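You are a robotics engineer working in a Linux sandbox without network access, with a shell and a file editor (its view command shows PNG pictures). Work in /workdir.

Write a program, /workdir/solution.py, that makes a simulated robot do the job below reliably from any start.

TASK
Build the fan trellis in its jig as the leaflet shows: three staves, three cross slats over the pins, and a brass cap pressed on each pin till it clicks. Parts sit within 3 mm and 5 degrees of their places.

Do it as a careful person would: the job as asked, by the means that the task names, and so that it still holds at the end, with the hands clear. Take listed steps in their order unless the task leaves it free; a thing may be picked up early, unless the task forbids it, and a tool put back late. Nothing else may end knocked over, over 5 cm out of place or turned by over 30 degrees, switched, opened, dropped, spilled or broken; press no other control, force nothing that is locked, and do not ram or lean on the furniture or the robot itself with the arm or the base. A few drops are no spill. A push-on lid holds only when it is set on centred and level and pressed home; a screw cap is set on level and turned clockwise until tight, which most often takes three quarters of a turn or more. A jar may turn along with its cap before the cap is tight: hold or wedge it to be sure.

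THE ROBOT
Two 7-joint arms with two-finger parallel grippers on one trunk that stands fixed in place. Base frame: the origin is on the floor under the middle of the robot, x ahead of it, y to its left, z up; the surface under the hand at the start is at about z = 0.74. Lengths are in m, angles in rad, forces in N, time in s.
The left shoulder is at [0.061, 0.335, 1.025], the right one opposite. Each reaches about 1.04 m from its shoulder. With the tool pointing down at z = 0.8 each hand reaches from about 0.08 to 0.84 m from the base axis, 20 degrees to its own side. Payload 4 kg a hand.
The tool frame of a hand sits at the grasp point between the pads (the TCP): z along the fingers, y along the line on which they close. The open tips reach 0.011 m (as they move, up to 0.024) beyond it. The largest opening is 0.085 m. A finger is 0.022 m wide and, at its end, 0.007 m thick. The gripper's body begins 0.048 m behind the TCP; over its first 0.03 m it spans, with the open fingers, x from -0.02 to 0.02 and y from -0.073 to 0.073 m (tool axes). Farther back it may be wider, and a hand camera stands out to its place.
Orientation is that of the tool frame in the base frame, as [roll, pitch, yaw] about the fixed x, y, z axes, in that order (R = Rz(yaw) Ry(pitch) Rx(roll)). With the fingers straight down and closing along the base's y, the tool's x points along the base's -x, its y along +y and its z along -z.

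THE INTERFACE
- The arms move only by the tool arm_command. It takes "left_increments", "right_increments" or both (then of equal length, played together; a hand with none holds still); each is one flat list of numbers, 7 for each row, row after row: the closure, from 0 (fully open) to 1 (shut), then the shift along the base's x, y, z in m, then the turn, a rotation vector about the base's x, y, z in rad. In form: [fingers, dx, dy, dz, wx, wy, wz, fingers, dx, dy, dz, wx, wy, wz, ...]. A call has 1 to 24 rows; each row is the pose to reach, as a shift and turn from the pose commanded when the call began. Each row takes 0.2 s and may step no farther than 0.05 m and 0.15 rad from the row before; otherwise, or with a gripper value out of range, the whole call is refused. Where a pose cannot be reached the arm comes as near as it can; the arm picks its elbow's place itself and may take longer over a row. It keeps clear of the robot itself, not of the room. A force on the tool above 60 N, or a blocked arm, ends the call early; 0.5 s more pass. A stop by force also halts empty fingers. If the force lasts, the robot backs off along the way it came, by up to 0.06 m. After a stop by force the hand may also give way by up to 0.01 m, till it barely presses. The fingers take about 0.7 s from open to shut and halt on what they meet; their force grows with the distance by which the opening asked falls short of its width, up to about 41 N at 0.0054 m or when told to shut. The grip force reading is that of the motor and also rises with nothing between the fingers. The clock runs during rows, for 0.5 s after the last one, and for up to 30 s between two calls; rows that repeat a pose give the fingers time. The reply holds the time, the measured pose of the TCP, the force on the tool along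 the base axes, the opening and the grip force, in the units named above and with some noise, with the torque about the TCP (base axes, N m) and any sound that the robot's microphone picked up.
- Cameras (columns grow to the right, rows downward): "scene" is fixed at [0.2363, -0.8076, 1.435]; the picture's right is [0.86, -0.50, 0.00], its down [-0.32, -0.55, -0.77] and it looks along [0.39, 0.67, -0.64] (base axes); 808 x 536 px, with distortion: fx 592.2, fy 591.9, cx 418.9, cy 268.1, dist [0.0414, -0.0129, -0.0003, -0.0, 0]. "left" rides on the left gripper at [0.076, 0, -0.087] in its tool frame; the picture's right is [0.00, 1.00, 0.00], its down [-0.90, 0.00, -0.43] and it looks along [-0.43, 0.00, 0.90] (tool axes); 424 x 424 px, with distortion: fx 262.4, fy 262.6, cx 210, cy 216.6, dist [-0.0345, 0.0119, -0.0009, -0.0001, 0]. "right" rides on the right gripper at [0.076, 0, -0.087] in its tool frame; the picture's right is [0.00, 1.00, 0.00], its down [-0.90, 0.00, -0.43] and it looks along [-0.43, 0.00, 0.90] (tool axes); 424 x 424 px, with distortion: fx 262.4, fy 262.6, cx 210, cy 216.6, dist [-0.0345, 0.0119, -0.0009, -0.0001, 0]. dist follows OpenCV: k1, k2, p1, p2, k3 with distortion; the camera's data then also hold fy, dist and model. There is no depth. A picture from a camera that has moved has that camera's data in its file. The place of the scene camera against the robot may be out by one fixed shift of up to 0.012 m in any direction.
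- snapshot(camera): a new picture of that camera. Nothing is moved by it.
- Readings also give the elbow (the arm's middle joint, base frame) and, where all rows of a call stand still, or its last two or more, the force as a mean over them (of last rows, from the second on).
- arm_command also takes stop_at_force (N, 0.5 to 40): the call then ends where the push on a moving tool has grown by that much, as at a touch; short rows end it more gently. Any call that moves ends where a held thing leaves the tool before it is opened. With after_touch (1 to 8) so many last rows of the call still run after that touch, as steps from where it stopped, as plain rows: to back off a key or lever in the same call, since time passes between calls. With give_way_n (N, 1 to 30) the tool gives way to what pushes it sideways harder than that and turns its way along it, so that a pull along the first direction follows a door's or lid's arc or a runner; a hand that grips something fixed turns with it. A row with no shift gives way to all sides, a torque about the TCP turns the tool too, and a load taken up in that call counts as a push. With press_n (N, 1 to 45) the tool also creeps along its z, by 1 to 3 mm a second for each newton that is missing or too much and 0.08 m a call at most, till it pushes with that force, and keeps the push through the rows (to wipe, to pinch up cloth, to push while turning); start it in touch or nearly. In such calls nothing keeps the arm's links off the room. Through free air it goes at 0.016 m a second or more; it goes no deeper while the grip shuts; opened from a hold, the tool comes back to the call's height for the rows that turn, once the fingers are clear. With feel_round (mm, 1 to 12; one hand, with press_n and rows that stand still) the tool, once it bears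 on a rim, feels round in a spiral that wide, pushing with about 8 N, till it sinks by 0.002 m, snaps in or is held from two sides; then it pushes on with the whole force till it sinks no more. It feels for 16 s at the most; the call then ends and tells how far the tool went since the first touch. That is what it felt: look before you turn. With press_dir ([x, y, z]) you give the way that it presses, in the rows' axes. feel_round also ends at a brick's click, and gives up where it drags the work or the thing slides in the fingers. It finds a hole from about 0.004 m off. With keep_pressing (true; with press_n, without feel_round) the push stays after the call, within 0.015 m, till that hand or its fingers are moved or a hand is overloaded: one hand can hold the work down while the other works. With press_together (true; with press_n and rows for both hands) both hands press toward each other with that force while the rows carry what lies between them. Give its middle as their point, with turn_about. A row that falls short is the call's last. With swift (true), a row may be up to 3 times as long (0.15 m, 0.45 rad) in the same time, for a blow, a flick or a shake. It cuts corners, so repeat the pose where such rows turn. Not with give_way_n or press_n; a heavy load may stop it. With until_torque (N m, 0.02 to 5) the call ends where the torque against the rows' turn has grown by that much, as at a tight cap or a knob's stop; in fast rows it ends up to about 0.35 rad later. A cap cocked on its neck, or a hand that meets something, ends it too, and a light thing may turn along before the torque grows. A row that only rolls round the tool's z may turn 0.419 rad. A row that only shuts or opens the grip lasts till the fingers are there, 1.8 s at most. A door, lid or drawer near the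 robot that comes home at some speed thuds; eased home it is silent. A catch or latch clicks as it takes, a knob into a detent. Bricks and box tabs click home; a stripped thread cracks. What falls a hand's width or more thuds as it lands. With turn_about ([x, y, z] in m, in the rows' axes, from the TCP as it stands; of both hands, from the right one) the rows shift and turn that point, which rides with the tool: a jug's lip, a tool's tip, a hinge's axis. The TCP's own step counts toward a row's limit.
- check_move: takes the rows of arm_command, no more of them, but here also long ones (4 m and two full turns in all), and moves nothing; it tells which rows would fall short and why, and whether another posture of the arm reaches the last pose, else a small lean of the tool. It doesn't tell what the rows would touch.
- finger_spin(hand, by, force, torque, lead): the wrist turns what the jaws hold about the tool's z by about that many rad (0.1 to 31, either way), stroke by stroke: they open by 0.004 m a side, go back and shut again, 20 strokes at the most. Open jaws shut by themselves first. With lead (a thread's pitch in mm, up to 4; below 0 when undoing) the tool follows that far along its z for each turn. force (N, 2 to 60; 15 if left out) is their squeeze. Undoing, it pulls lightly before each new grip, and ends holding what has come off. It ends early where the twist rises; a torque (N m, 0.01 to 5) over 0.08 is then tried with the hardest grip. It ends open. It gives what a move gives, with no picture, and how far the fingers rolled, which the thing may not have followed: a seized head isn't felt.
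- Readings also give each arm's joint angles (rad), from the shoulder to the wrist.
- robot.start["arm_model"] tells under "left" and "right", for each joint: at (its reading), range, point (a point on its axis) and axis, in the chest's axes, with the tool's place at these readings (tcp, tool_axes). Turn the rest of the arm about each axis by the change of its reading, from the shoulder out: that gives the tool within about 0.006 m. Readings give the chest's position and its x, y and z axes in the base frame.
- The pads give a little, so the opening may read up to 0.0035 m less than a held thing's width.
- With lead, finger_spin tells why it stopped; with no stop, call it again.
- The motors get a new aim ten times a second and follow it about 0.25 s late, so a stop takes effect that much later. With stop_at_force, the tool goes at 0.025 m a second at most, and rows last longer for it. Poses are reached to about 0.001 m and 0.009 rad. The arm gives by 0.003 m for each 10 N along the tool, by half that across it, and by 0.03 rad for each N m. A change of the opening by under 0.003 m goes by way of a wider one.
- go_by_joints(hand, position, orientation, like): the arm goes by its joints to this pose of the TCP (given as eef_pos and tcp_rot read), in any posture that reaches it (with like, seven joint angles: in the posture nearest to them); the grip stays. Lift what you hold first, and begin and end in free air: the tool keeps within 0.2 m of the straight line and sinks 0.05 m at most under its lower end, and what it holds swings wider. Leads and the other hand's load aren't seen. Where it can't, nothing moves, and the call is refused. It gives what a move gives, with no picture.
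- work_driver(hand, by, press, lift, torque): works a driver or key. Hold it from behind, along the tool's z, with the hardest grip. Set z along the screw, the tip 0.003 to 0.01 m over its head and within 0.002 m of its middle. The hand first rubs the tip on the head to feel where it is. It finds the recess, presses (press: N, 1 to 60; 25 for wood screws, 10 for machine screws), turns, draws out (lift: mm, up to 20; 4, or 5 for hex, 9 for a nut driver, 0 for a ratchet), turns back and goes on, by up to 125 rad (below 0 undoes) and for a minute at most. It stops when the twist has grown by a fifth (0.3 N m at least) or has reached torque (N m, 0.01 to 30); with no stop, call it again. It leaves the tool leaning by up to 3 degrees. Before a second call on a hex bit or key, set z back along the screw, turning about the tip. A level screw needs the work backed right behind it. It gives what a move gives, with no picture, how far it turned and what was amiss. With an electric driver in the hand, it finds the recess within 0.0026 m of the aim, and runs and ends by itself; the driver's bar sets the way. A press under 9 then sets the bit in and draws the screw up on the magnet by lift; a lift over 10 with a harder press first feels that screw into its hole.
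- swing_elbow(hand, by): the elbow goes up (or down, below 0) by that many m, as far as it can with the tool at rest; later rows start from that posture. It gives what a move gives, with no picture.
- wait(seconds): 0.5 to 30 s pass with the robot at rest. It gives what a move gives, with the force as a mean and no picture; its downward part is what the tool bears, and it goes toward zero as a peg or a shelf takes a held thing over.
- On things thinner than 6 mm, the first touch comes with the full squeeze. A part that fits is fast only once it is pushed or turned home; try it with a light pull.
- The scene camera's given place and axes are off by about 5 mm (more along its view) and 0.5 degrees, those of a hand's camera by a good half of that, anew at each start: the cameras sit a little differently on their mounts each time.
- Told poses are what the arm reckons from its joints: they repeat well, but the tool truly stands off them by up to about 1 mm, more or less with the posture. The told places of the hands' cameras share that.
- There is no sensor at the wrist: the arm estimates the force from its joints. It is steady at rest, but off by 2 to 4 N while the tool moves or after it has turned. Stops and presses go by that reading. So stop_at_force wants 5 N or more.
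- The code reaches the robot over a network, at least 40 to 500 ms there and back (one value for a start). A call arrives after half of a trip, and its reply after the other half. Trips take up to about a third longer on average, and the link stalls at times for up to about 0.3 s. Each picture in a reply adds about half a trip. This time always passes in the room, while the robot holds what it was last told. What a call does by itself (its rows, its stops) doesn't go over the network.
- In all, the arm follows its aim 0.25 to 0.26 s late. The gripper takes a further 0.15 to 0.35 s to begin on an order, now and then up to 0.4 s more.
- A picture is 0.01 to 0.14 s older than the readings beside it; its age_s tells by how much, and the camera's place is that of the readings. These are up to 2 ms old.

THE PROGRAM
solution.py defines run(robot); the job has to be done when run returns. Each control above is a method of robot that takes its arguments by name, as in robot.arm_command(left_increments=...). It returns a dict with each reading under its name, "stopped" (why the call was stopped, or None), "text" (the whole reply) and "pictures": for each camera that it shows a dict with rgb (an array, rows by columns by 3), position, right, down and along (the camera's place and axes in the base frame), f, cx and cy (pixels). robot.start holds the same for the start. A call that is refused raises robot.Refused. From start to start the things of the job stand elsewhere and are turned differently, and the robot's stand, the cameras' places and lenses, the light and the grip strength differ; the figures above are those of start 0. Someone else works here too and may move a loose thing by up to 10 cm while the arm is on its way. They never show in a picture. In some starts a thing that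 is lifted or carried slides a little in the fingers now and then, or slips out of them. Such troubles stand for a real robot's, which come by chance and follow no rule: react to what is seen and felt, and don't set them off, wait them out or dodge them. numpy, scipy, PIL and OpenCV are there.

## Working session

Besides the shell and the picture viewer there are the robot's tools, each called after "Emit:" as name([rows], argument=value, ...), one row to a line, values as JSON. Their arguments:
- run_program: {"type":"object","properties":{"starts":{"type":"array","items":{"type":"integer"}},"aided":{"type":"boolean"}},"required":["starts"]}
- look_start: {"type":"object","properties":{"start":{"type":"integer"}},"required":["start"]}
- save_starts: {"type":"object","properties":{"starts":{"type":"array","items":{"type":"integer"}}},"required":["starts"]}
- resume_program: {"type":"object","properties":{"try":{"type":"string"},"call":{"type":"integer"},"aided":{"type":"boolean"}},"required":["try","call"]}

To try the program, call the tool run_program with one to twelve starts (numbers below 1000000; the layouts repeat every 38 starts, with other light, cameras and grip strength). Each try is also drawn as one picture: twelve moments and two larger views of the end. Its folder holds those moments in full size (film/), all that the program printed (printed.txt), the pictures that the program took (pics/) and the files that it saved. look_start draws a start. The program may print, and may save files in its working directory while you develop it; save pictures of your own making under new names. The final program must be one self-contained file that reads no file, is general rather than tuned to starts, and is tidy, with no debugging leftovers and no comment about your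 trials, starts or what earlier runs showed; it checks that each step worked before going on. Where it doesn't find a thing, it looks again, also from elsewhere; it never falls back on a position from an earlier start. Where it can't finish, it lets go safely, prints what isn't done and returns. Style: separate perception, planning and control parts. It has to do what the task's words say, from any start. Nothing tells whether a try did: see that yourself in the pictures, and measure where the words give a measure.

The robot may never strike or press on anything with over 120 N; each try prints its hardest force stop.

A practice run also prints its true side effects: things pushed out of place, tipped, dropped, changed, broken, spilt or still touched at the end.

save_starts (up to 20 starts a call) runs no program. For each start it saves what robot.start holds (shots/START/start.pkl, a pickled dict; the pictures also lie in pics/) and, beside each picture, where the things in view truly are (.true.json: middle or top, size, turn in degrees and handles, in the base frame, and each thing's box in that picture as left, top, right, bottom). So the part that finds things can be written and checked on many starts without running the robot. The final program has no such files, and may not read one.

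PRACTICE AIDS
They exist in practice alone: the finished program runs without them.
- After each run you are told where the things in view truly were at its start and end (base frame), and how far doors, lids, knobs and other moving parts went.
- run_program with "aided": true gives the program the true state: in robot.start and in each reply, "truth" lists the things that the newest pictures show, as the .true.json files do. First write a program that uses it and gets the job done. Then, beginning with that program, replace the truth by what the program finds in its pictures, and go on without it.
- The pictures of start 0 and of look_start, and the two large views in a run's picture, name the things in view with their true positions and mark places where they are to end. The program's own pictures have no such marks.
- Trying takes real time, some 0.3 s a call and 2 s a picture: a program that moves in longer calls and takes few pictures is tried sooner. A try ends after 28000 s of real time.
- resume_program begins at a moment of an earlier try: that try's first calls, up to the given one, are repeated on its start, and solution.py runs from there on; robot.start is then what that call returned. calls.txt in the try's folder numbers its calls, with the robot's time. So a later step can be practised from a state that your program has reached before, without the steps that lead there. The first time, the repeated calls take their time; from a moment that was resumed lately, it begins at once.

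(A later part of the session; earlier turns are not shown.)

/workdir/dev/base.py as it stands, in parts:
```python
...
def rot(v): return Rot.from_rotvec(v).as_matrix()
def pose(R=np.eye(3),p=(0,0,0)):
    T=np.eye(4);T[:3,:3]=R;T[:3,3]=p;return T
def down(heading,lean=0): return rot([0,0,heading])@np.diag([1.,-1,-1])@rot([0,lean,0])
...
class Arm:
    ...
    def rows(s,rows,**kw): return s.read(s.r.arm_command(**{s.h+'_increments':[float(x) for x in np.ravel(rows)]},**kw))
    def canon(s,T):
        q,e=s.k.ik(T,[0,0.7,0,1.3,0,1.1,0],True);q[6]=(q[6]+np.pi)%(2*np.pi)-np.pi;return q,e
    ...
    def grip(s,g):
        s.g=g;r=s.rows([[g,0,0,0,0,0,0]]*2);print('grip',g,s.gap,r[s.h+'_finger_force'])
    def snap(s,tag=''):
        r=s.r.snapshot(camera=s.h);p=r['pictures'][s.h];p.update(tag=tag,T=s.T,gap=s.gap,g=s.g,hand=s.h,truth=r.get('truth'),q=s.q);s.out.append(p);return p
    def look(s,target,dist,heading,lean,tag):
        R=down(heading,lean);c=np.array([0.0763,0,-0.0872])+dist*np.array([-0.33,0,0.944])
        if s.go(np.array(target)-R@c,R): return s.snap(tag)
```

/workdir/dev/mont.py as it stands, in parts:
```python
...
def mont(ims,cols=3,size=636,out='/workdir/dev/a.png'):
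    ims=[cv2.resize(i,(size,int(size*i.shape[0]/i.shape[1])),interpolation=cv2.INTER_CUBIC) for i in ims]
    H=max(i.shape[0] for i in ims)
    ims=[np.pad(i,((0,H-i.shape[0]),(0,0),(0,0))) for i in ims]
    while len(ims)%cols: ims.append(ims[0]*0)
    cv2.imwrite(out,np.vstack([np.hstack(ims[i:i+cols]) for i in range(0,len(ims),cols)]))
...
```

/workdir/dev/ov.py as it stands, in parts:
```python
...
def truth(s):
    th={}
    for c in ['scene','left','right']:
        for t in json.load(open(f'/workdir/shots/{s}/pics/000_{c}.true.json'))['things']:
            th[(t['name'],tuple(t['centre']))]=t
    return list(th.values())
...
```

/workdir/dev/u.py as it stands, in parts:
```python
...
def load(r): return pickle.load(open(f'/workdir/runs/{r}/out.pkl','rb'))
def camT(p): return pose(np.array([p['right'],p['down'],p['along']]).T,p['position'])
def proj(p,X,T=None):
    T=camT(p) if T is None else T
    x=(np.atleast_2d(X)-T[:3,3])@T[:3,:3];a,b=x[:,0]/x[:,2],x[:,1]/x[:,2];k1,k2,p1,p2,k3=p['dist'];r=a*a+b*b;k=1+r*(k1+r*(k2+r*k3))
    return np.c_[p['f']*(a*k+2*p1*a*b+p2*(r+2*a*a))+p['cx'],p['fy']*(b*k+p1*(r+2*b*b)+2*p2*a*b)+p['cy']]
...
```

View /workdir/dev/a.png

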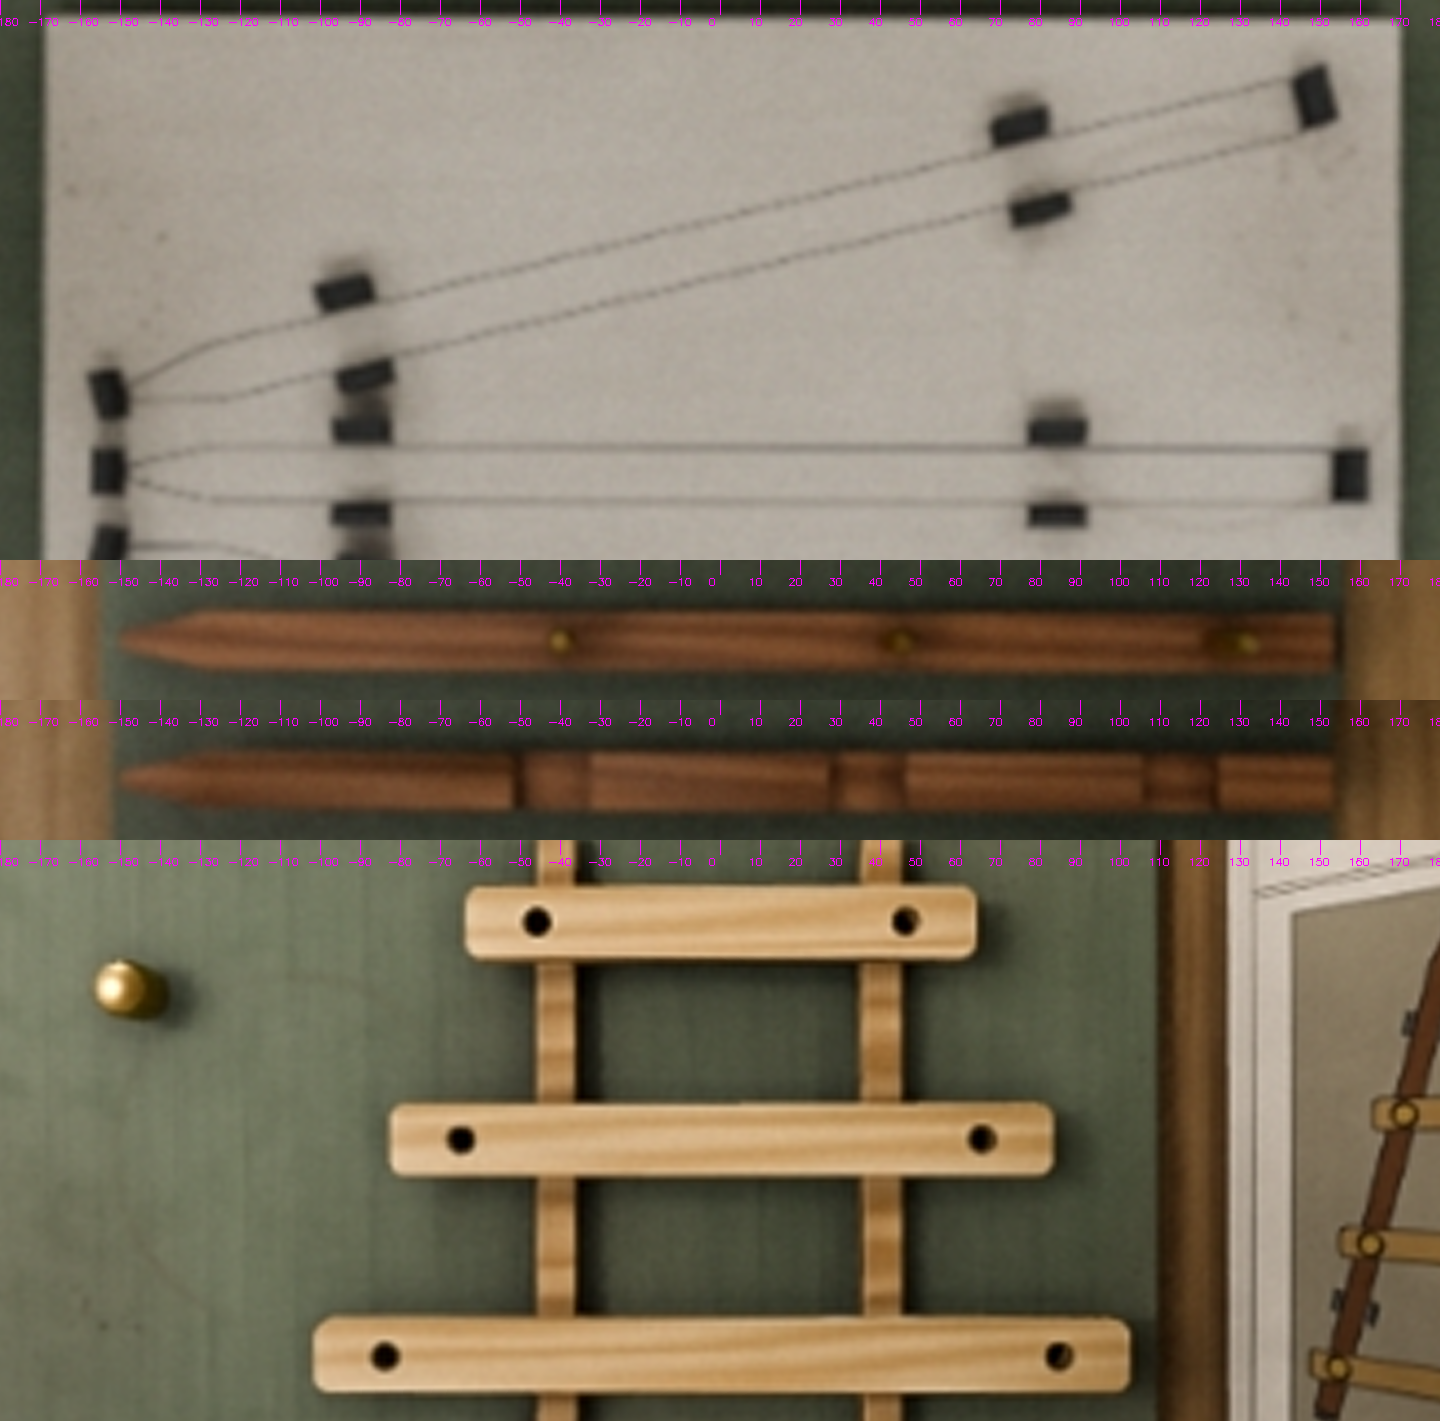

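```bash
cd /workdir; cat > dev/base2.py <<'E'
from base import *
import builtins
_f=open('log.txt','w')
def print(*a): builtins.print(*a,file=_f,flush=True)
import base;base.print=print
class Arm2(Arm):
    def __init__(s,r,h): super().__init__(r,h);s.C=s.T.copy()
    def joints(s,p,R): super().joints(p,R);s.C=pose(R,p)
    def path(s,P,**kw):
        r=s.rows([[s.g,*(T[:3,3]-s.C[:3,3]),*Rot.from_matrix(T[:3,:3]@s.C[:3,:3].T).as_rotvec()] for T in P],**kw)
        s.C=P[-1] if not r['stopped'] and 'press_n' not in kw else s.T.copy()
        return r
    def rep(s,tag):
        r=s.last;ex={k:v for k,v in r.items() if not k.startswith(('left_','right_','chest','truth','text','pictures','time','left joints','right joints')) and v}
        print(tag,s.h[0],'z',round(s.T[2,3],4),'err',((s.T[:3,3]-s.C[:3,3])*1e3).round(1),(Rot.from_matrix(s.T[:3,:3]@s.C[:3,:3].T).as_rotvec()*1e3).round(),'F',s.f,'tq',r[s.h+'_torque'],'gap',s.gap,r[s.h+'_finger_force'],ex)
    def go(s,p,R=None,step=0.045,tag='go',**kw):
        R=s.C[:3,:3] if R is None else R
        p=np.array(p,float);T0=s.C;q,e=s.canon(pose(R,p))
        if e>1e-3 or abs(q[6])>3.1 or abs(q[5])>2: print('unreach',p,q);return False
        z0,z1=T0[:3,2],R[:,2];c=np.cross(z0,z1);sw=c/max(np.linalg.norm(c),1e-9)*np.arctan2(np.linalg.norm(c),z0@z1)
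        D=(rot(sw)@T0[:3,:3]).T@R;tw=np.arctan2(D[1,0],D[0,0])
        sg=np.sign(s.k.ax[6]@s.k.T[:3,2]);want=sg*(q[6]-s.q[6]);tw+=2*np.pi*round((want-tw)/2/np.pi)
        d=p-T0[:3,3];n=int(max(np.linalg.norm(d)/step,(np.linalg.norm(sw)+abs(tw))/0.135))+1
        P=[pose(rot(sw*i/n)@T0[:3,:3]@rot([0,0,tw*i/n]),T0[:3,3]+d*i/n) for i in range(1,n+1)]
        for i in range(0,n,22):
            if s.path(P[i:i+22]+P[i:i+22][-1:],**kw)['stopped']:break
        s.rep(tag);return True
    def dz(s,d,**kw): return s.go(s.C[:3,3]+[0,0,d],**kw)
    def grip(s,g): s.g=g;s.path([s.C]);s.rep('grip')
    def snap(s,tag=''):
        p=super().snap(tag);p['C']=s.C.copy();return p
E
cat > solution.py <<'E'
import sys;sys.path.insert(0,'/workdir/dev')
from base2 import *
def run(robot):
    tr=robot.start['truth'];get=lambda n:[t for t in tr if n in t['name']]
    L=Arm2(robot,'left');R=Arm2(robot,'right')
    L.joints([0.45,0.42,0.92],down(0));R.joints([0.45,-0.42,0.92],down(0))
    def show(A,n):
        for t in A.snap(n)['truth']:
            if n in t['name'] or 'jig' in t['name']:print('   ',t['name'],t['centre'],t['yaw'],t['tilt'],t['foot_top_z'])
    j=get('jig')[0];ja=np.radians(j['yaw']);J=pose(rot([0,0,ja]),[*j['centre'][:2],0.761])
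    al=np.radians(14);slot=lambda k,s:(J@[-0.15+s*np.cos(al*k),0.02*k+s*np.sin(al*k),0,1])[:3]
    for t,k in zip(get('notched')+get('pinned'),(0,1,-1)):
        a=np.radians(t['yaw']);c=np.array([*t['centre'][:2],0.749+0.026]);L.g=0.62
        L.go(c+[0,0,0.04],down(a));L.snap('prepick');L.go(c,step=0.015);L.grip(1);L.dz(0.05);L.snap('held')
        c=slot(k,0.15)+[0,0,0.026]
        L.go(c+[0,0,0.04],down(ja+al*k));L.snap('hover');L.go(c+[0,0,0.011]);L.snap('hover')
        for i in range(5):L.dz(-0.003,step=0.0015,tag='down')
        L.dz(0.003);L.grip(0.65);L.dz(0.05);show(L,'stave')
    L.go([0.45,0.42,0.92],down(0))
    for n,s in (('short',0.11),('medium',0.19),('long',0.27)):
        t=get(n)[0];c=np.array([t['centre'][0]-0.021,t['centre'][1],0.757+0.024]);R.g=0.55
        R.go(c+[0,0,0.04],down(0));R.snap('prepick');R.go(c,step=0.015);R.grip(1);R.dz(0.06);R.snap('held')
        c=(slot(1,s)+slot(-1,s))/2+[-0.021,0,0.012+0.024]
        R.go(c+[0,0.03,0.04]);R.snap('hover');R.go(c+[0,0,0.022]);R.snap('hover')
        for i in range(8):R.dz(-0.003,step=0.0015,tag='down')
        R.dz(0.002);R.grip(0.62);R.dz(0.05);show(R,n)
    caps=[t for t in get('cap') if t['tilt']<10]
    for i,(t,(k,s)) in enumerate(zip(caps,[(-1,0.27),(-1,0.19),(-1,0.11),(1,0.27),(1,0.19)])):
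        c=np.array([*t['centre'][:2],t['foot_top_z'][0]+0.026]);R.g=0.55
        R.go(c+[0,0,0.07],down(0));R.go(c+[0,0,0.025]);R.snap('prepick');R.go(c,step=0.015);R.grip(1);R.dz(0.08);R.snap('held')
        c=slot(k,s)+[[0,0.001,0.002,0,0.003][i],[0,0,0,0.002,0][i],0.020+0.026]
        R.go(c+[0,0,0.03]);R.snap('hover');R.go(c+[0,0,0.012]);R.snap('hover')
        for _ in range(14):
            R.dz(-0.002,step=0.0015,tag='down')
            if R.f[2]>42 or 'click' in R.last['text']:break
        print(R.last['text'][-300:])
        R.snap('pressed');R.go([*c[:2],R.T[2,3]]);R.grip(0.65);R.dz(0.04);show(R,'cap')
    R.look(J[:3,3],0.3,0,0.4,'done');R.look(J[:3,3]+[0,-0.05,0],0.2,-1,0.1,'done');R.look(J[:3,3]+[0,-0.05,0],0.2,1.2,0.1,'done')
    pickle.dump(L.out+R.out,open('out.pkl','wb'))
E
```

```text
(no output)
```

Emit:
run_program(starts=[33], aided=true)

```text
start 33: the program ran to its end; ended at 379 s after 282 calls; force stops 0; side effects: none; picture: runs/005_start33/film.png
truly, at the start (base frame, m): white trellis jig middle [0.625, 0.04, 0.759], turned -90.0 degrees; pinned stave middle [0.66, 0.265, 0.764], turned 0.0 degrees; pinned stave middle [0.713, 0.393, 0.764], turned -14.0 degrees; notched stave middle [0.66, 0.325, 0.757], turned 0.0 degrees; short cross slat middle [0.703, -0.19, 0.761], turned -90.0 degrees; medium cross slat middle [0.703, -0.245, 0.761], turned -90.0 degrees; long cross slat middle [0.703, -0.3, 0.761], turned -90.0 degrees; brass dome cap middle [0.535, -0.421, 0.747], turned 16.0 degrees; brass dome cap middle [0.482, 0.034, 0.747], turned 174.0 degrees; brass dome cap middle [0.576, -0.346, 0.756], turned 68.0 degrees; brass dome cap middle [0.406, -0.245, 0.747], turned -107.0 degrees; brass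 dome cap middle [0.549, -0.206, 0.756], turned 163.0 degrees; brass dome cap middle [0.656, -0.333, 0.756], turned 106.0 degrees; trellis kit board middle [0.66, 0.04, 0.748], turned -90.0 degrees
truly, at the end (base frame, m): white trellis jig middle [0.627, 0.042, 0.759], turned -90.0 degrees; pinned stave middle [0.684, 0.044, 0.776], turned -76.0 degrees; pinned stave middle [0.57, 0.045, 0.776], turned -104.0 degrees; notched stave middle [0.627, 0.041, 0.769], turned -90.0 degrees; short cross slat middle [0.627, 0.084, 0.777], turned -91.0 degrees; medium cross slat middle [0.627, 0.006, 0.777], turned -90.0 degrees; long cross slat middle [0.627, -0.072, 0.777], turned -90.0 degrees; brass dome cap middle [0.535, -0.421, 0.747], turned 16.0 degrees; brass dome cap middle [0.541, -0.072, 0.789], turned 167.0 degrees; brass dome cap middle [0.561, 0.006, 0.789], turned 69.0 degrees; brass dome cap middle [0.58, 0.083, 0.789], turned -111.0 degrees; brass dome cap middle [0.713, -0.072, 0.789], turned 159.0 degrees; brass dome cap middle [0.693, 0.005, 0.789], turned 110.0 degrees; trellis kit board middle [0.661, 0.041, 0.748], turned -90.0 degrees; trellis leaflet middle [0.937, -0.13, 0.873], turned -90.0 degrees
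```

```bash
cd /workdir; d=$(ls -d runs/*|tail -1); wc $d/log.txt; sed 's/  */ /g;s/{}//' $d/log.txt > /tmp/l; sed -n '3,20p' /tmp/l; grep -E "^ " /tmp/l | head -18; grep -n "short" /tmp/l
```

```text
  302  6082 28729 runs/005_start33/log.txt
go l z 0.8144 err [ 0.3 -0.5 -0.6] [-2. -0. 4.] F [-1.8 1.4 0.1] tq [-0.25, -0.48, 0.13] gap 0.032 0.0 
go l z 0.7755 err [-0.3 0.1 0.5] [-2. -2. 3.] F [-2.5 0. 2.6] tq [0.05, -0.54, 0.18] gap 0.032 0.1 
grip l z 0.7753 err [-0.2 0. 0.3] [-2. -2. 3.] F [-2.7 0.3 2.6] tq [0.03, -0.5, 0.15] gap 0.014 25.4 
go l z 0.8252 err [ 0.3 -0.3 0.2] [-2. -2. 3.] F [-0.5 0.1 0.4] tq [0.04, -0.27, -0.05] gap 0.014 25.6 
go l z 0.8266 err [-0.3 -0.3 -0.4] [-0. 1. 2.] F [-0.6 -0.7 0.1] tq [0.12, -0.22, 0.0] gap 0.014 25.0 
go l z 0.7984 err [-0.5 -0.3 0.4] [-0. 1. 3.] F [ 0. 0.6 -0.9] tq [0.0, -0.14, 0.02] gap 0.014 25.9 
down l z 0.7949 err [-0.5 -0.1 -0.1] [2. 1. 3.] F [ 0.1 0.5 -0.6] tq [-0.07, -0.12, 0.15] gap 0.014 26.0 
down l z 0.7922 err [-0.4 -0.2 0.2] [2. 1. 3.] F [0. 0. 0.5] tq [-0.02, -0.14, 0.11] gap 0.014 26.3 
down l z 0.7897 err [-0.2 -0.7 0.7] [ 5. -0. 4.] F [-1.2 -2.4 2.6] tq [0.16, -0.33, 0.17] gap 0.014 25.2 
down l z 0.7896 err [-0.1 -0.8 3.6] [ 5. -0. 4.] F [-2.7 -1.7 5.9] tq [0.12, -0.32, 0.19] gap 0.014 26.0 
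down l z 0.7869 err [ 0.4 -0.8 3.9] [-3. -2. 4.] F [-2.9 -1.2 9.5] tq [-0.08, -0.08, 0.08] gap 0.014 26.0 
go l z 0.787 err [ 0.4 -0.7 1. ] [-3. -2. 4.] F [-0.2 -2.3 2.5] tq [-0.13, -0.16, 0.1] gap 0.014 25.7 
grip l z 0.7858 err [-0.2 0.5 -0.2] [-3. -2. 4.] F [-0.9 0.4 0.2] tq [0.01, -0.21, 0.08] gap 0.03 0.0 
go l z 0.8362 err [-0.1 0.2 0.2] [-5. -2. 4.] F [-1.5 0.2 -0.3] tq [-0.1, -0.42, 0.04] gap 0.03 0.2 
 white trellis jig [0.625, 0.04, 0.759] -90.0 0 [0.749, 0.768]
 pinned stave [0.66, 0.265, 0.764] 0.0 0 [0.749, 0.779]
 pinned stave [0.713, 0.393, 0.764] -14.0 0 [0.749, 0.779]
 notched stave [0.625, 0.039, 0.769] -90.0 0 [0.761, 0.778]
 white trellis jig [0.625, 0.04, 0.759] -90.0 0 [0.749, 0.768]
 pinned stave [0.66, 0.265, 0.764] 0.0 0 [0.749, 0.779]
 pinned stave [0.713, 0.393, 0.764] -14.0 0 [0.749, 0.779]
 notched stave [0.625, 0.039, 0.769] -90.0 0 [0.761, 0.778]
 white trellis jig [0.625, 0.04, 0.759] -90.0 0 [0.749, 0.768]
 pinned stave [0.681, 0.043, 0.776] -76.0 0 [0.761, 0.791]
 pinned stave [0.713, 0.393, 0.764] -14.0 0 [0.749, 0.779]
 notched stave [0.625, 0.039, 0.769] -90.0 0 [0.761, 0.778]
 white trellis jig [0.625, 0.04, 0.759] -90.0 0 [0.749, 0.768]
 pinned stave [0.681, 0.044, 0.776] -76.0 0 [0.761, 0.791]
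 pinned stave [0.569, 0.044, 0.776] -104.0 0 [0.761, 0.791]
 notched stave [0.625, 0.039, 0.769] -90.0 0 [0.761, 0.778]
 white trellis jig [0.625, 0.04, 0.759] -90.0 0 [0.749, 0.768]
 short cross slat [0.626, 0.083, 0.777] -90.0 0 [0.773, 0.781]
 white trellis jig [0.625, 0.04, 0.759] -90.0 0 [0.749, 0.768]
 medium cross slat [0.625, 0.006, 0.777] -90.0 0 [0.773, 0.781]
 white trellis jig [0.625, 0.04, 0.759] -90.0 0 [0.749, 0.768]
 long cross slat [0.625, -0.072, 0.777] -90.0 0 [0.773, 0.781]
76: short cross slat [0.626, 0.083, 0.777] -90.0 0 [0.773, 0.781]
```

```bash
cd /workdir; sed 's/tq \[[^]]*\]//' /tmp/l > /tmp/m; sed -n '60,72p' /tmp/m; echo ...; sed -n '120,300p' /tmp/m | grep -E "^down|ound|click" | sed 's/gap 0.01.. 2....//' | cut -c6-
```

```text
grip r z 0.781 err [-0.3 0. 0. ] [2. 0. 2.] F [7. 0. 3.3]  gap 0.018 26.0 
go r z 0.8418 err [-0.6 -0.2 0.8] [2. 2. 2.] F [ 7.5 -0.3 3.4]  gap 0.018 26.1 
go r z 0.8364 err [-0.5 0.2 -0.6] [4. 2. 2.] F [ 5.8 -0.9 1.4]  gap 0.018 26.0 
go r z 0.8187 err [-0.8 0.1 -0.3] [2. 2. 2.] F [7.9 0.6 2.9]  gap 0.018 25.6 
down r z 0.8158 err [ 0.2 -0.3 -0.2] [4. 2. 2.] F [ 8.2 -0.2 3.8]  gap 0.018 26.3 
down r z 0.8127 err [ 0. -0.2 -0.3] [4. 2. 2.] F [7.9 0.6 4.1]  gap 0.018 25.9 
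down r z 0.8101 err [ 0.1 -0.1 0.1] [4. 2. 2.] F [7.7 0. 2.8]  gap 0.018 25.4 
down r z 0.8071 err [0.2 0. 0.1] [4. 2. 2.] F [ 7.6 -0.7 3.4]  gap 0.018 25.3 
down r z 0.8038 err [ 0.5 0.3 -0.2] [4. 2. 2.] F [ 7.1 -0.9 2.3]  gap 0.018 25.4 
down r z 0.8008 err [ 0.3 0. -0.2] [4. 2. 2.] F [ 8. -0.9 2.1]  gap 0.018 26.3 
down r z 0.7974 err [ 0.5 0.1 -0.6] [4. 2. 2.] F [ 7. -0.3 1.1]  gap 0.018 25.6 
down r z 0.7964 err [ 0.6 -0.1 1.4] [ 4. -2. 2.] F [ 6.4 -1. 4.4]  gap 0.018 26.0 
go r z 0.7966 err [ 0.6 -0.1 -0.4] [4. 0. 2.] F [ 7.1 -0.3 2.4]  gap 0.018 25.6 
...
r z 0.8169 err [ 0.1 -0.6 -0.1] [-1. -2. -0.] F [7.5 1.5 3.1]  
r z 0.8151 err [-0.4 -0.4 0.1] [-2. -2. -0.] F [7.7 0.9 3.7]  
r z 0.8126 err [-0.3 -0.5 -0.4] [-2. -2. -0.] F [8.1 0.8 3.6]  
r z 0.8106 err [ 0.1 -0.2 -0.4] [-1. -2. -0.] F [8.5 0.3 4.1]  
r z 0.8087 err [ 0.2 -0.3 -0.3] [-1. -2. -0.] F [8.5 0.3 3.9]  
r z 0.8082 err [ 0.2 -0.2 1.2] [-2. -4. -0.] F [ 9.2 -0.9 6.2]  
r z 0.808 err [ 0.6 -0. 3. ] [-1. -2. -0.] F [ 7.1 -1.4 8.9]  
r z 0.8078 err [ 0.7 -0. 4.8] [-0. -5. -0.] F [ 7.3 -2.4 11.8]  
r z 0.8067 err [ 0.9 -0.6 5.7] [-1. -4. -0.] F [ 7.3 -3.1 13.5]  {'heard': 'snap'}
r z 0.806 err [ 1.3 -0.7 7. ] [-1. -5. -0.] F [ 6.8 -2.5 15.5]  
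r z 0.8052 err [ 1.1 -0.8 8.2] [-0. -7. -0.] F [ 7.5 -3.1 17.4]  
r z 0.805 err [ 1.3 -0.8 10. ] [ 2. -7. 0.] F [ 6.4 -3.3 20.6]  
r z 0.805 err [ 1.5 -0.8 12. ] [ 2. -7. 0.] F [ 4.9 -4.2 24.4]  
r z 0.8049 err [ 1.6 -0.7 13.9] [ 2. -8. 0.] F [ 3.9 -4.8 27.5]  
r z 0.8175 err [-0.2 -0.2 0.5] [-2. -2. -2.] F [6.1 0.4 3.4]  
r z 0.8152 err [-0.1 0.3 0.2] [-2. 0. 0.] F [5.1 1.2 3.8]  
r z 0.8138 err [-0.1 0.1 0.8] [-2. 0. -2.] F [5.1 0.9 6.2]  
r z 0.811 err [-0.1 -0. 0. ] [-2. -2. -0.] F [6.5 1. 3.4]  
r z 0.8087 err [-0.1 -0.2 -0.3] [-2. 0. 0.] F [6.7 1. 2.8]  
r z 0.8079 err [ 0.1 -0. 0.9] [ 1. -2. -2.] F [6.7 1.2 5.4]  
r z 0.8077 err [ 0.2 -0. 2.7] [ 1. -2. -2.] F [5.9 0.7 8.7]  
r z 0.8076 err [0.4 0.1 4.6] [ 1. -2. -2.] F [ 4.5 0. 11.7]  
r z 0.8074 err [0.5 0.1 6.4] [ 1. -4. -2.] F [ 4.3 -0.1 13.3]  
r z 0.8066 err [-0.3 -0.2 7.6] [ 1. -2. -2.] F [ 4.2 -0.3 14.7]  {'heard': 'snap'}
r z 0.8054 err [ 0.1 -0.3 8.4] [ 1. -4. 0.] F [ 3.6 -0.5 16.8]  
r z 0.8054 err [ 0.2 -0.2 10.4] [ 2. -3. 0.] F [ 2.6 -1. 18.9]  
r z 0.8053 err [ 0.3 -0.2 12.3] [ 2. -3. 0.] F [ 1.6 -1.8 22.1]  
r z 0.8052 err [ 0.3 -0.1 14.2] [ 2. -7. -2.] F [ 1.9 -2.7 25.5]  
r z 0.8165 err [-0.2 0. -0.5] [ 0. -0. -2.] F [7.1 0.9 4.1]  
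r z 0.815 err [-0.2 0.1 -0. ] [ 0. 2. -2.] F [6.6 0.3 5.9]  
r z 0.8143 err [-0.4 0.3 1.3] [ 0. 2. -2.] F [ 5.9 -0.3 7. ]  
r z 0.8114 err [-0.5 0. 0.4] [ 0. -0. -2.] F [ 5.8 -0.4 5.2]  
r z 0.8088 err [-0.7 0.1 -0.2] [ 0. -0. -2.] F [ 6. -0.3 5.6]  
r z 0.8086 err [-0.5 0.1 1.6] [ 0. -0. -2.] F [ 5. -0.7 7.8]  
r z 0.8085 err [-0.5 0.2 3.5] [ 0. -0. -2.] F [ 4.4 -1.1 9.2]  
r z 0.8083 err [-0.4 0.2 5.3] [ 0. -0. -2.] F [ 3.4 -2. 11.9]  
r z 0.8083 err [0. 0. 7.3] [ 0. -2. -2.] F [ 2.6 -3.1 14.5]  
r z 0.8071 err [-0.3 0. 8.1] [ 0. -0. -2.] F [ 1. -4.1 16.8]  {'heard': 'snap'}
r z 0.8066 err [0. 0.1 9.6] [ 2. -2. -2.] F [ 1.5 -4. 18.6]  
r z 0.8055 err [ 0.4 0. 10.5] [ 2. -3. -2.] F [ 1.7 -4.6 19.3]  
r z 0.8055 err [ 0.5 0.1 12.5] [ 2. -2. -2.] F [ 0.4 -5.6 21.9]  
r z 0.8055 err [ 0.5 0.1 14.5] [ 2. -3. -2.] F [-0.3 -6.4 24.8]  
r z 0.8172 err [-0.1 -0.2 0.2] [ 2. -2. -2.] F [ 6.1 -1.4 3.5]  
r z 0.815 err [ 0.3 -0.3 -0. ] [-1. -2. -2.] F [ 6.6 -0.7 4.1]  
r z 0.8137 err [ 1. -1. 0.7] [-1. -3. -2.] F [ 7.6 -1.8 5. ]  
r z 0.8109 err [ 0.6 -1. -0.1] [-2. -4. -3.] F [ 7.8 -3.5 4.1]  
r z 0.8099 err [ 0.5 -1.1 0.9] [-2. -2. -3.] F [ 7.7 -2.7 3.7]  
r z 0.8079 err [ 0.5 -0.9 0.9] [-2. -4. -3.] F [ 6.8 -2.9 5.1]  
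r z 0.8078 err [ 0.8 -0.8 2.8] [-1. -4. -3.] F [ 6.2 -3.3 7.3]  
r z 0.8076 err [ 0.9 -0.8 4.6] [-1. -5. -2.] F [ 6.1 -2.7 9.2]  
r z 0.8075 err [ 1.1 -0.7 6.5] [ 2. -7. -2.] F [ 5.7 -2.7 10.5]  
r z 0.807 err [ 1.1 -0.7 8. ] [-1. -9. -3.] F [ 6.1 -3.2 12.3]  
r z 0.8062 err [ 1.4 -1.1 9.2] [-1. -9. -3.] F [ 5.4 -4.4 14.7]  {'heard': 'snap'}
r z 0.8059 err [ 1.5 -1. 10.9] [ 2. -10. -2.] F [ 4.8 -4.3 16.5]  
r z 0.8056 err [ 1.6 -1. 12.6] [ 2. -10. -4.] F [ 3.9 -4.8 18. ]  
r z 0.8055 err [ 1.7 -0.9 14.5] [ 2. -10. -2.] F [ 2.7 -5.2 20.7]  
r z 0.8174 err [0.3 0.1 0.4] [ 2. -0. -2.] F [5.3 1.5 3.6]  
r z 0.8154 err [0.1 0.4 0.4] [ 2. -0. -2.] F [4.7 1.3 2.6]  
r z 0.8149 err [0.1 0.2 1.9] [ 4. 2. -0.] F [4. 2.1 5.1]  
r z 0.8149 err [0.3 0.4 3.9] [ 4. -2. -1.] F [3.4 1.2 7.5]  
r z 0.8146 err [0.4 0.5 5.6] [ 4. -2. -1.] F [2.5 0.8 9.4]  
r z 0.8137 err [0. 0.4 6.7] [ 9. -2. -2.] F [ 1.4 1.4 11. ]  {'heard': 'snap'}
r z 0.8136 err [0.1 0.4 8.6] [ 9. -2. 0.] F [ 0.4 0.9 13.6]  
r z 0.8135 err [ 0.1 0.4 10.5] [ 9. -2. 0.] F [-0.6 0.5 16.2]  
r z 0.8135 err [ 0.2 0.4 12.5] [ 9. -4. 0.] F [-1.4 0.1 18.8]  
r z 0.8134 err [ 0.2 0.4 14.4] [11. -5. 0.] F [-1.6 -1. 20.7]  
r z 0.8133 err [ 0.4 0.5 16.3] [ 9. -5. -1.] F [-2.5 -1.6 22.8]  
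r z 0.8133 err [ 0.5 0.5 18.3] [11. -5. -1.] F [-3.2 -1.8 23.9]  
r z 0.8132 err [ 0.7 0.5 20.2] [11. -7. 0.] F [-4.4 -2.7 26.4]  
r z 0.8132 err [ 1. 0.7 22.2] [11. -7. 0.] F [-5.4 -3.2 28.9]  
```

```bash
cd /workdir; grep -B3 -A1 "^grip r.*gap 0.01" /tmp/m | tail -5; python3 -c "
from dev.u import *
o=load('005_start33')
def v(T): return np.r_[T[:3,3],Rot.from_matrix(T[:3,:3]).as_rotvec()]*1e3
inv=np.linalg.inv
M=np.array([inv(p['T'])@camT(p) for p in o]);M=pose(Rot.from_matrix(M[:,:3,:3]).mean().as_matrix(),M[:,:3,3].mean(0));print(M*1000)
for h in ['left','right']:
  oo=[p for p in o if p['tag']!='pressed' and p['hand']==h]
  a=np.array([v(inv(p['C'])@p['T']) for p in oo]);b=np.array([v(inv(p['C'])@camT(p)@inv(M)) for p in oo])
  print('read-cmd',a.mean(0),a.std(0));print('cam-cmd',b.mean(0),b.std(0));print('diff',(a-b).std(0))
g=lambda t:[p['rgb'][...,::-1] for p in o if p['tag']==t]
h=g('hover')
mont([h[1],h[3],h[6],h[7],h[11],h[14],h[15],g('pressed')[1],g('cap')[1]]+g('done'),4,480)
"
```

```text
go r z 0.8452 err [0.2 0.1 0.2] [-0. -4. -3.] F [ 7.9 -1.3 3.5]  gap 0.0385 0.0 
go r z 0.7994 err [-0.4 -0.5 -0.6] [-2. -2. -3.] F [6.7 0.7 4.6]  gap 0.0385 0.0 
go r z 0.7798 err [-0.3 -0.1 4.8] [ 4. -5. 0.] F [ 1.9 -0.4 12.3]  gap 0.0387 0.7 
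grip r z 0.7815 err [1.4 1.4 6.5] [-1. -7. -0.] F [ 5. 0.7 12.3]  gap 0.0147 26.0 
go r z 0.8551 err [0.4 0.2 0.1] [ 0. -0. -2.] F [ 7.1 -0.5 2.3]  gap 0.0145 25.8 
[[  -1.411  -902.0944 -431.5363   76.1455]
 [ 999.999    -1.1897   -0.7826    0.2366]
 [   0.1926 -431.537   902.0952  -87.0047]
 [   0.        0.        0.     1000.    ]]
read-cmd [ 0.0322  0.0283  0.0133  0.0277  0.0666 -1.2567] [0.3813 0.3579 0.3845 1.6262 2.3228 1.9845]
cam-cmd [ 0.2346 -0.201  -0.5762 -1.0858  0.432  -1.1489] [0.237  0.2716 0.2348 0.9925 1.8772 1.9484]
diff [0.2618 0.1689 0.2753 0.8511 0.9904 0.833 ]
read-cmd [-0.1183 -0.0444 -0.0834  0.086   0.9532  0.6042] [0.358  0.3102 0.368  1.6053 1.7115 1.4638]
cam-cmd [-0.193   0.0351  0.0969  0.4265  0.8455  0.5622] [0.3014 0.2361 0.3421 1.6023 1.4325 1.3865]
diff [0.2206 0.2399 0.2809 0.7436 0.7438 0.7005]
```

View /workdir/dev/a.png

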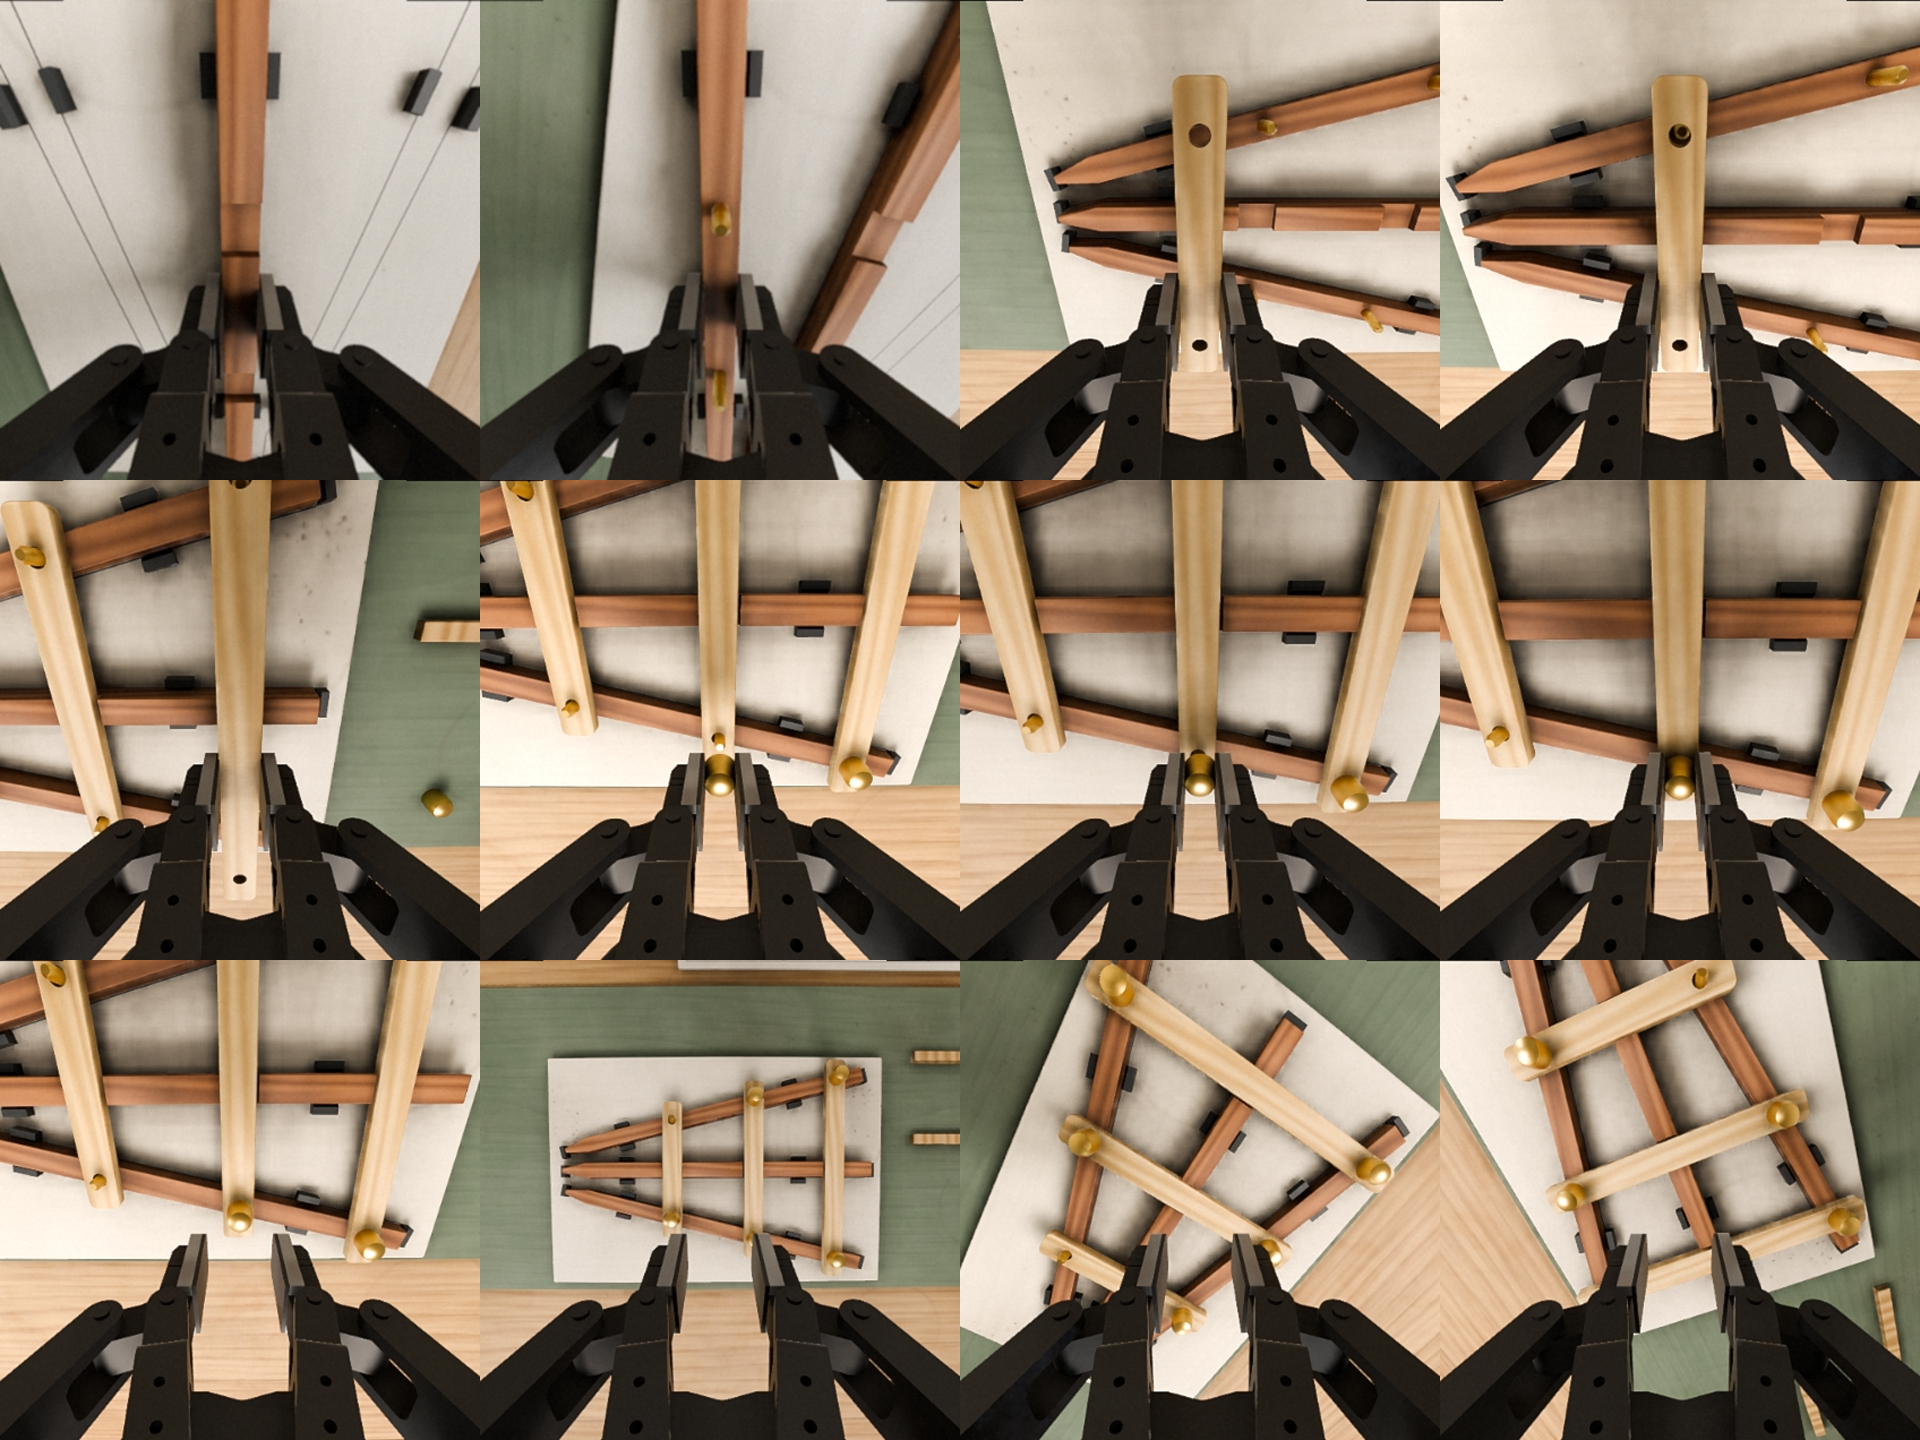

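```bash
cd /workdir; python3 -c "
from dev.u import *
from dev.ov import truth
for i,p in enumerate(load('004_start9')[:12]): print([t['centre'][0] for t in p['truth'] if 'jig' in t['name']],p['T'][:3,3].round(2),end=' ')
print()
def feat(p):
    l=np.log(cv2.GaussianBlur(p['rgb'].astype(np.float32),(0,0),0.6)+12);return np.dstack([l[...,0]-l[...,1],l[...,1]-l[...,2],l[...,1]])
S={}
for s in range(38):
    d=pickle.load(open(f'shots/{s}/start.pkl','rb'));T=truth(s)
    g=lambda n:np.array([t for t in T if n in t['name']][0]['centre'])
    for h in ['left','right']:
        p=d['pictures'][h];F=feat(p)
        def at(X):
            u=proj(p,X).round().astype(int);u=u[(u>2).all(1)&(u<421).all(1)]
            return np.median(F[u[:,1],u[:,0]],0) if len(u) else np.full(3,np.nan)
        r=np.random.randn(80,3)*[1,1,0]
        m=g('medium');b=at(m+[-0.15,-0.02,-0.012]+r*0.015) if h=='right' else at(m+[-0.1,0.56,-0.012]+r*0.035)
        row=dict(board=b,table=at(np.array([0.42,-0.35 if h=='right' else 0.3,0.74])+r*0.04),jig=at(g('jig')+r*0.04))
        if h=='right':row['slat']=at(m+[0,0,.004]+r*[0.02,0.002,0])
        else:
            t=[t for t in T if 'stave' in t['name']];t=min(t,key=lambda t:t['centre'][1]);a=np.radians(t['yaw']);row['stave']=at(np.r_[t['centre'][:2],0.76]+(r[:,:1]*0.03-0.06*np.sign(np.cos(a)))*[np.cos(a),np.sin(a),0])
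        for k,v in row.items():S.setdefault(k,[]).append(v);S.setdefault(k+'-board',[]).append(v-b);S.setdefault(k+'-table',[]).append(v-row['table'])
for k,v in S.items():print(k,*np.nanpercentile(v,[0,8,50,92,100],axis=0).T.round(2))
ps=[load('003_start0')[6]['pictures']['right'],[p for p in load('004_start4') if p['tag']=='stave'][0],[p for p in load('004_start4') if p['tag']=='cap'][1],load('005_start33')[-2]]
ims=[]
for p in ps:
    F=feat(p);y=F[...,1]+0.4*F[...,2];a=F[...,0]-0.25*F[...,1]
    cm=lambda x:cv2.applyColorMap(np.clip(x*255,0,255).astype(np.uint8),cv2.COLORMAP_TURBO)
    ims+=[p['rgb'][...,::-1],cm((a+0.25)/0.9),cm(F[...,1]/1.5),cm((y-1.6)/1.8)]
mont(ims,4,400)
" 2>&1 | grep -v Warn
```

```text
[0.625] [0.57 0.04 0.98] [0.625] [0.62 0.02 0.95] [0.625] [ 0.62 -0.04  0.88] [0.625] [0.61 0.12 0.85] [0.625] [ 0.57 -0.04  0.87] [0.625] [0.61 0.16 0.85] [0.625] [0.62 0.02 0.96] [0.625] [0.58 0.03 0.91] [0.625] [0.61 0.13 0.86] [0.707] [0.63 0.04 0.81] [0.707] [0.63 0.04 0.81] [0.707] [0.63 0.04 0.81] 
board [-0.21 -0.12 -0.04  0.03  0.15] [0.1  0.17 0.23 0.28 0.38] [3.29 4.33 4.66 4.92 5.3 ]
board-board [0. 0. 0. 0. 0.] [0. 0. 0. 0. 0.] [0. 0. 0. 0. 0.]
board-table [-0.31 -0.29 -0.25 -0.19 -0.09] [-0.18 -0.13 -0.08 -0.    0.03] [-1.65 -0.62 -0.33 -0.19 -0.16]
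table [0.05 0.15 0.21 0.26 0.28] [0.17 0.22 0.31 0.38 0.46] [4.79 4.87 5.02 5.17 5.53]
table-board [0.09 0.19 0.25 0.29 0.31] [-0.03  0.    0.08  0.13  0.18] [0.16 0.19 0.33 0.62 1.65]
table-table [0. 0. 0. 0. 0.] [0. 0. 0. 0. 0.] [0. 0. 0. 0. 0.]
jig [-0.15 -0.01  0.03  0.07  0.11] [-0.02  0.03  0.06  0.09  0.24] [4.82 5.17 5.29 5.4  5.59]
jig-board [-0.03  0.02  0.08  0.12  0.19] [-0.22 -0.21 -0.18 -0.13  0.01] [-0.09  0.38  0.61  0.89  1.34]
jig-table [-0.27 -0.2  -0.17 -0.14 -0.05] [-0.38 -0.31 -0.25 -0.18 -0.07] [-0.36  0.18  0.27  0.33  0.43]
stave [0.21 0.32 0.41 0.47 0.54] [0.32 0.35 0.46 0.58 0.7 ] [4.1  4.3  4.55 4.75 4.86]
stave-board [0.23 0.37 0.43 0.49 0.51] [0.09 0.12 0.21 0.29 0.32] [-0.24 -0.09  0.08  0.18  0.38]
stave-table [0.01 0.14 0.2  0.23 0.27] [0.02 0.06 0.14 0.21 0.28] [-0.79 -0.6  -0.46 -0.31 -0.26]
slat [0.   0.07 0.15 0.19 0.2 ] [0.14 0.18 0.26 0.31 0.34] [4.64 4.96 5.13 5.28 5.58]
slat-board [0.03 0.16 0.21 0.24 0.27] [-0.04 -0.02  0.05  0.09  0.13] [0.2  0.27 0.33 0.4  1.35]
slat-table [-0.07 -0.07 -0.05 -0.03 -0.02] [-0.08 -0.07 -0.04  0.    0.03] [-0.3   0.02  0.09  0.15  0.21]
```

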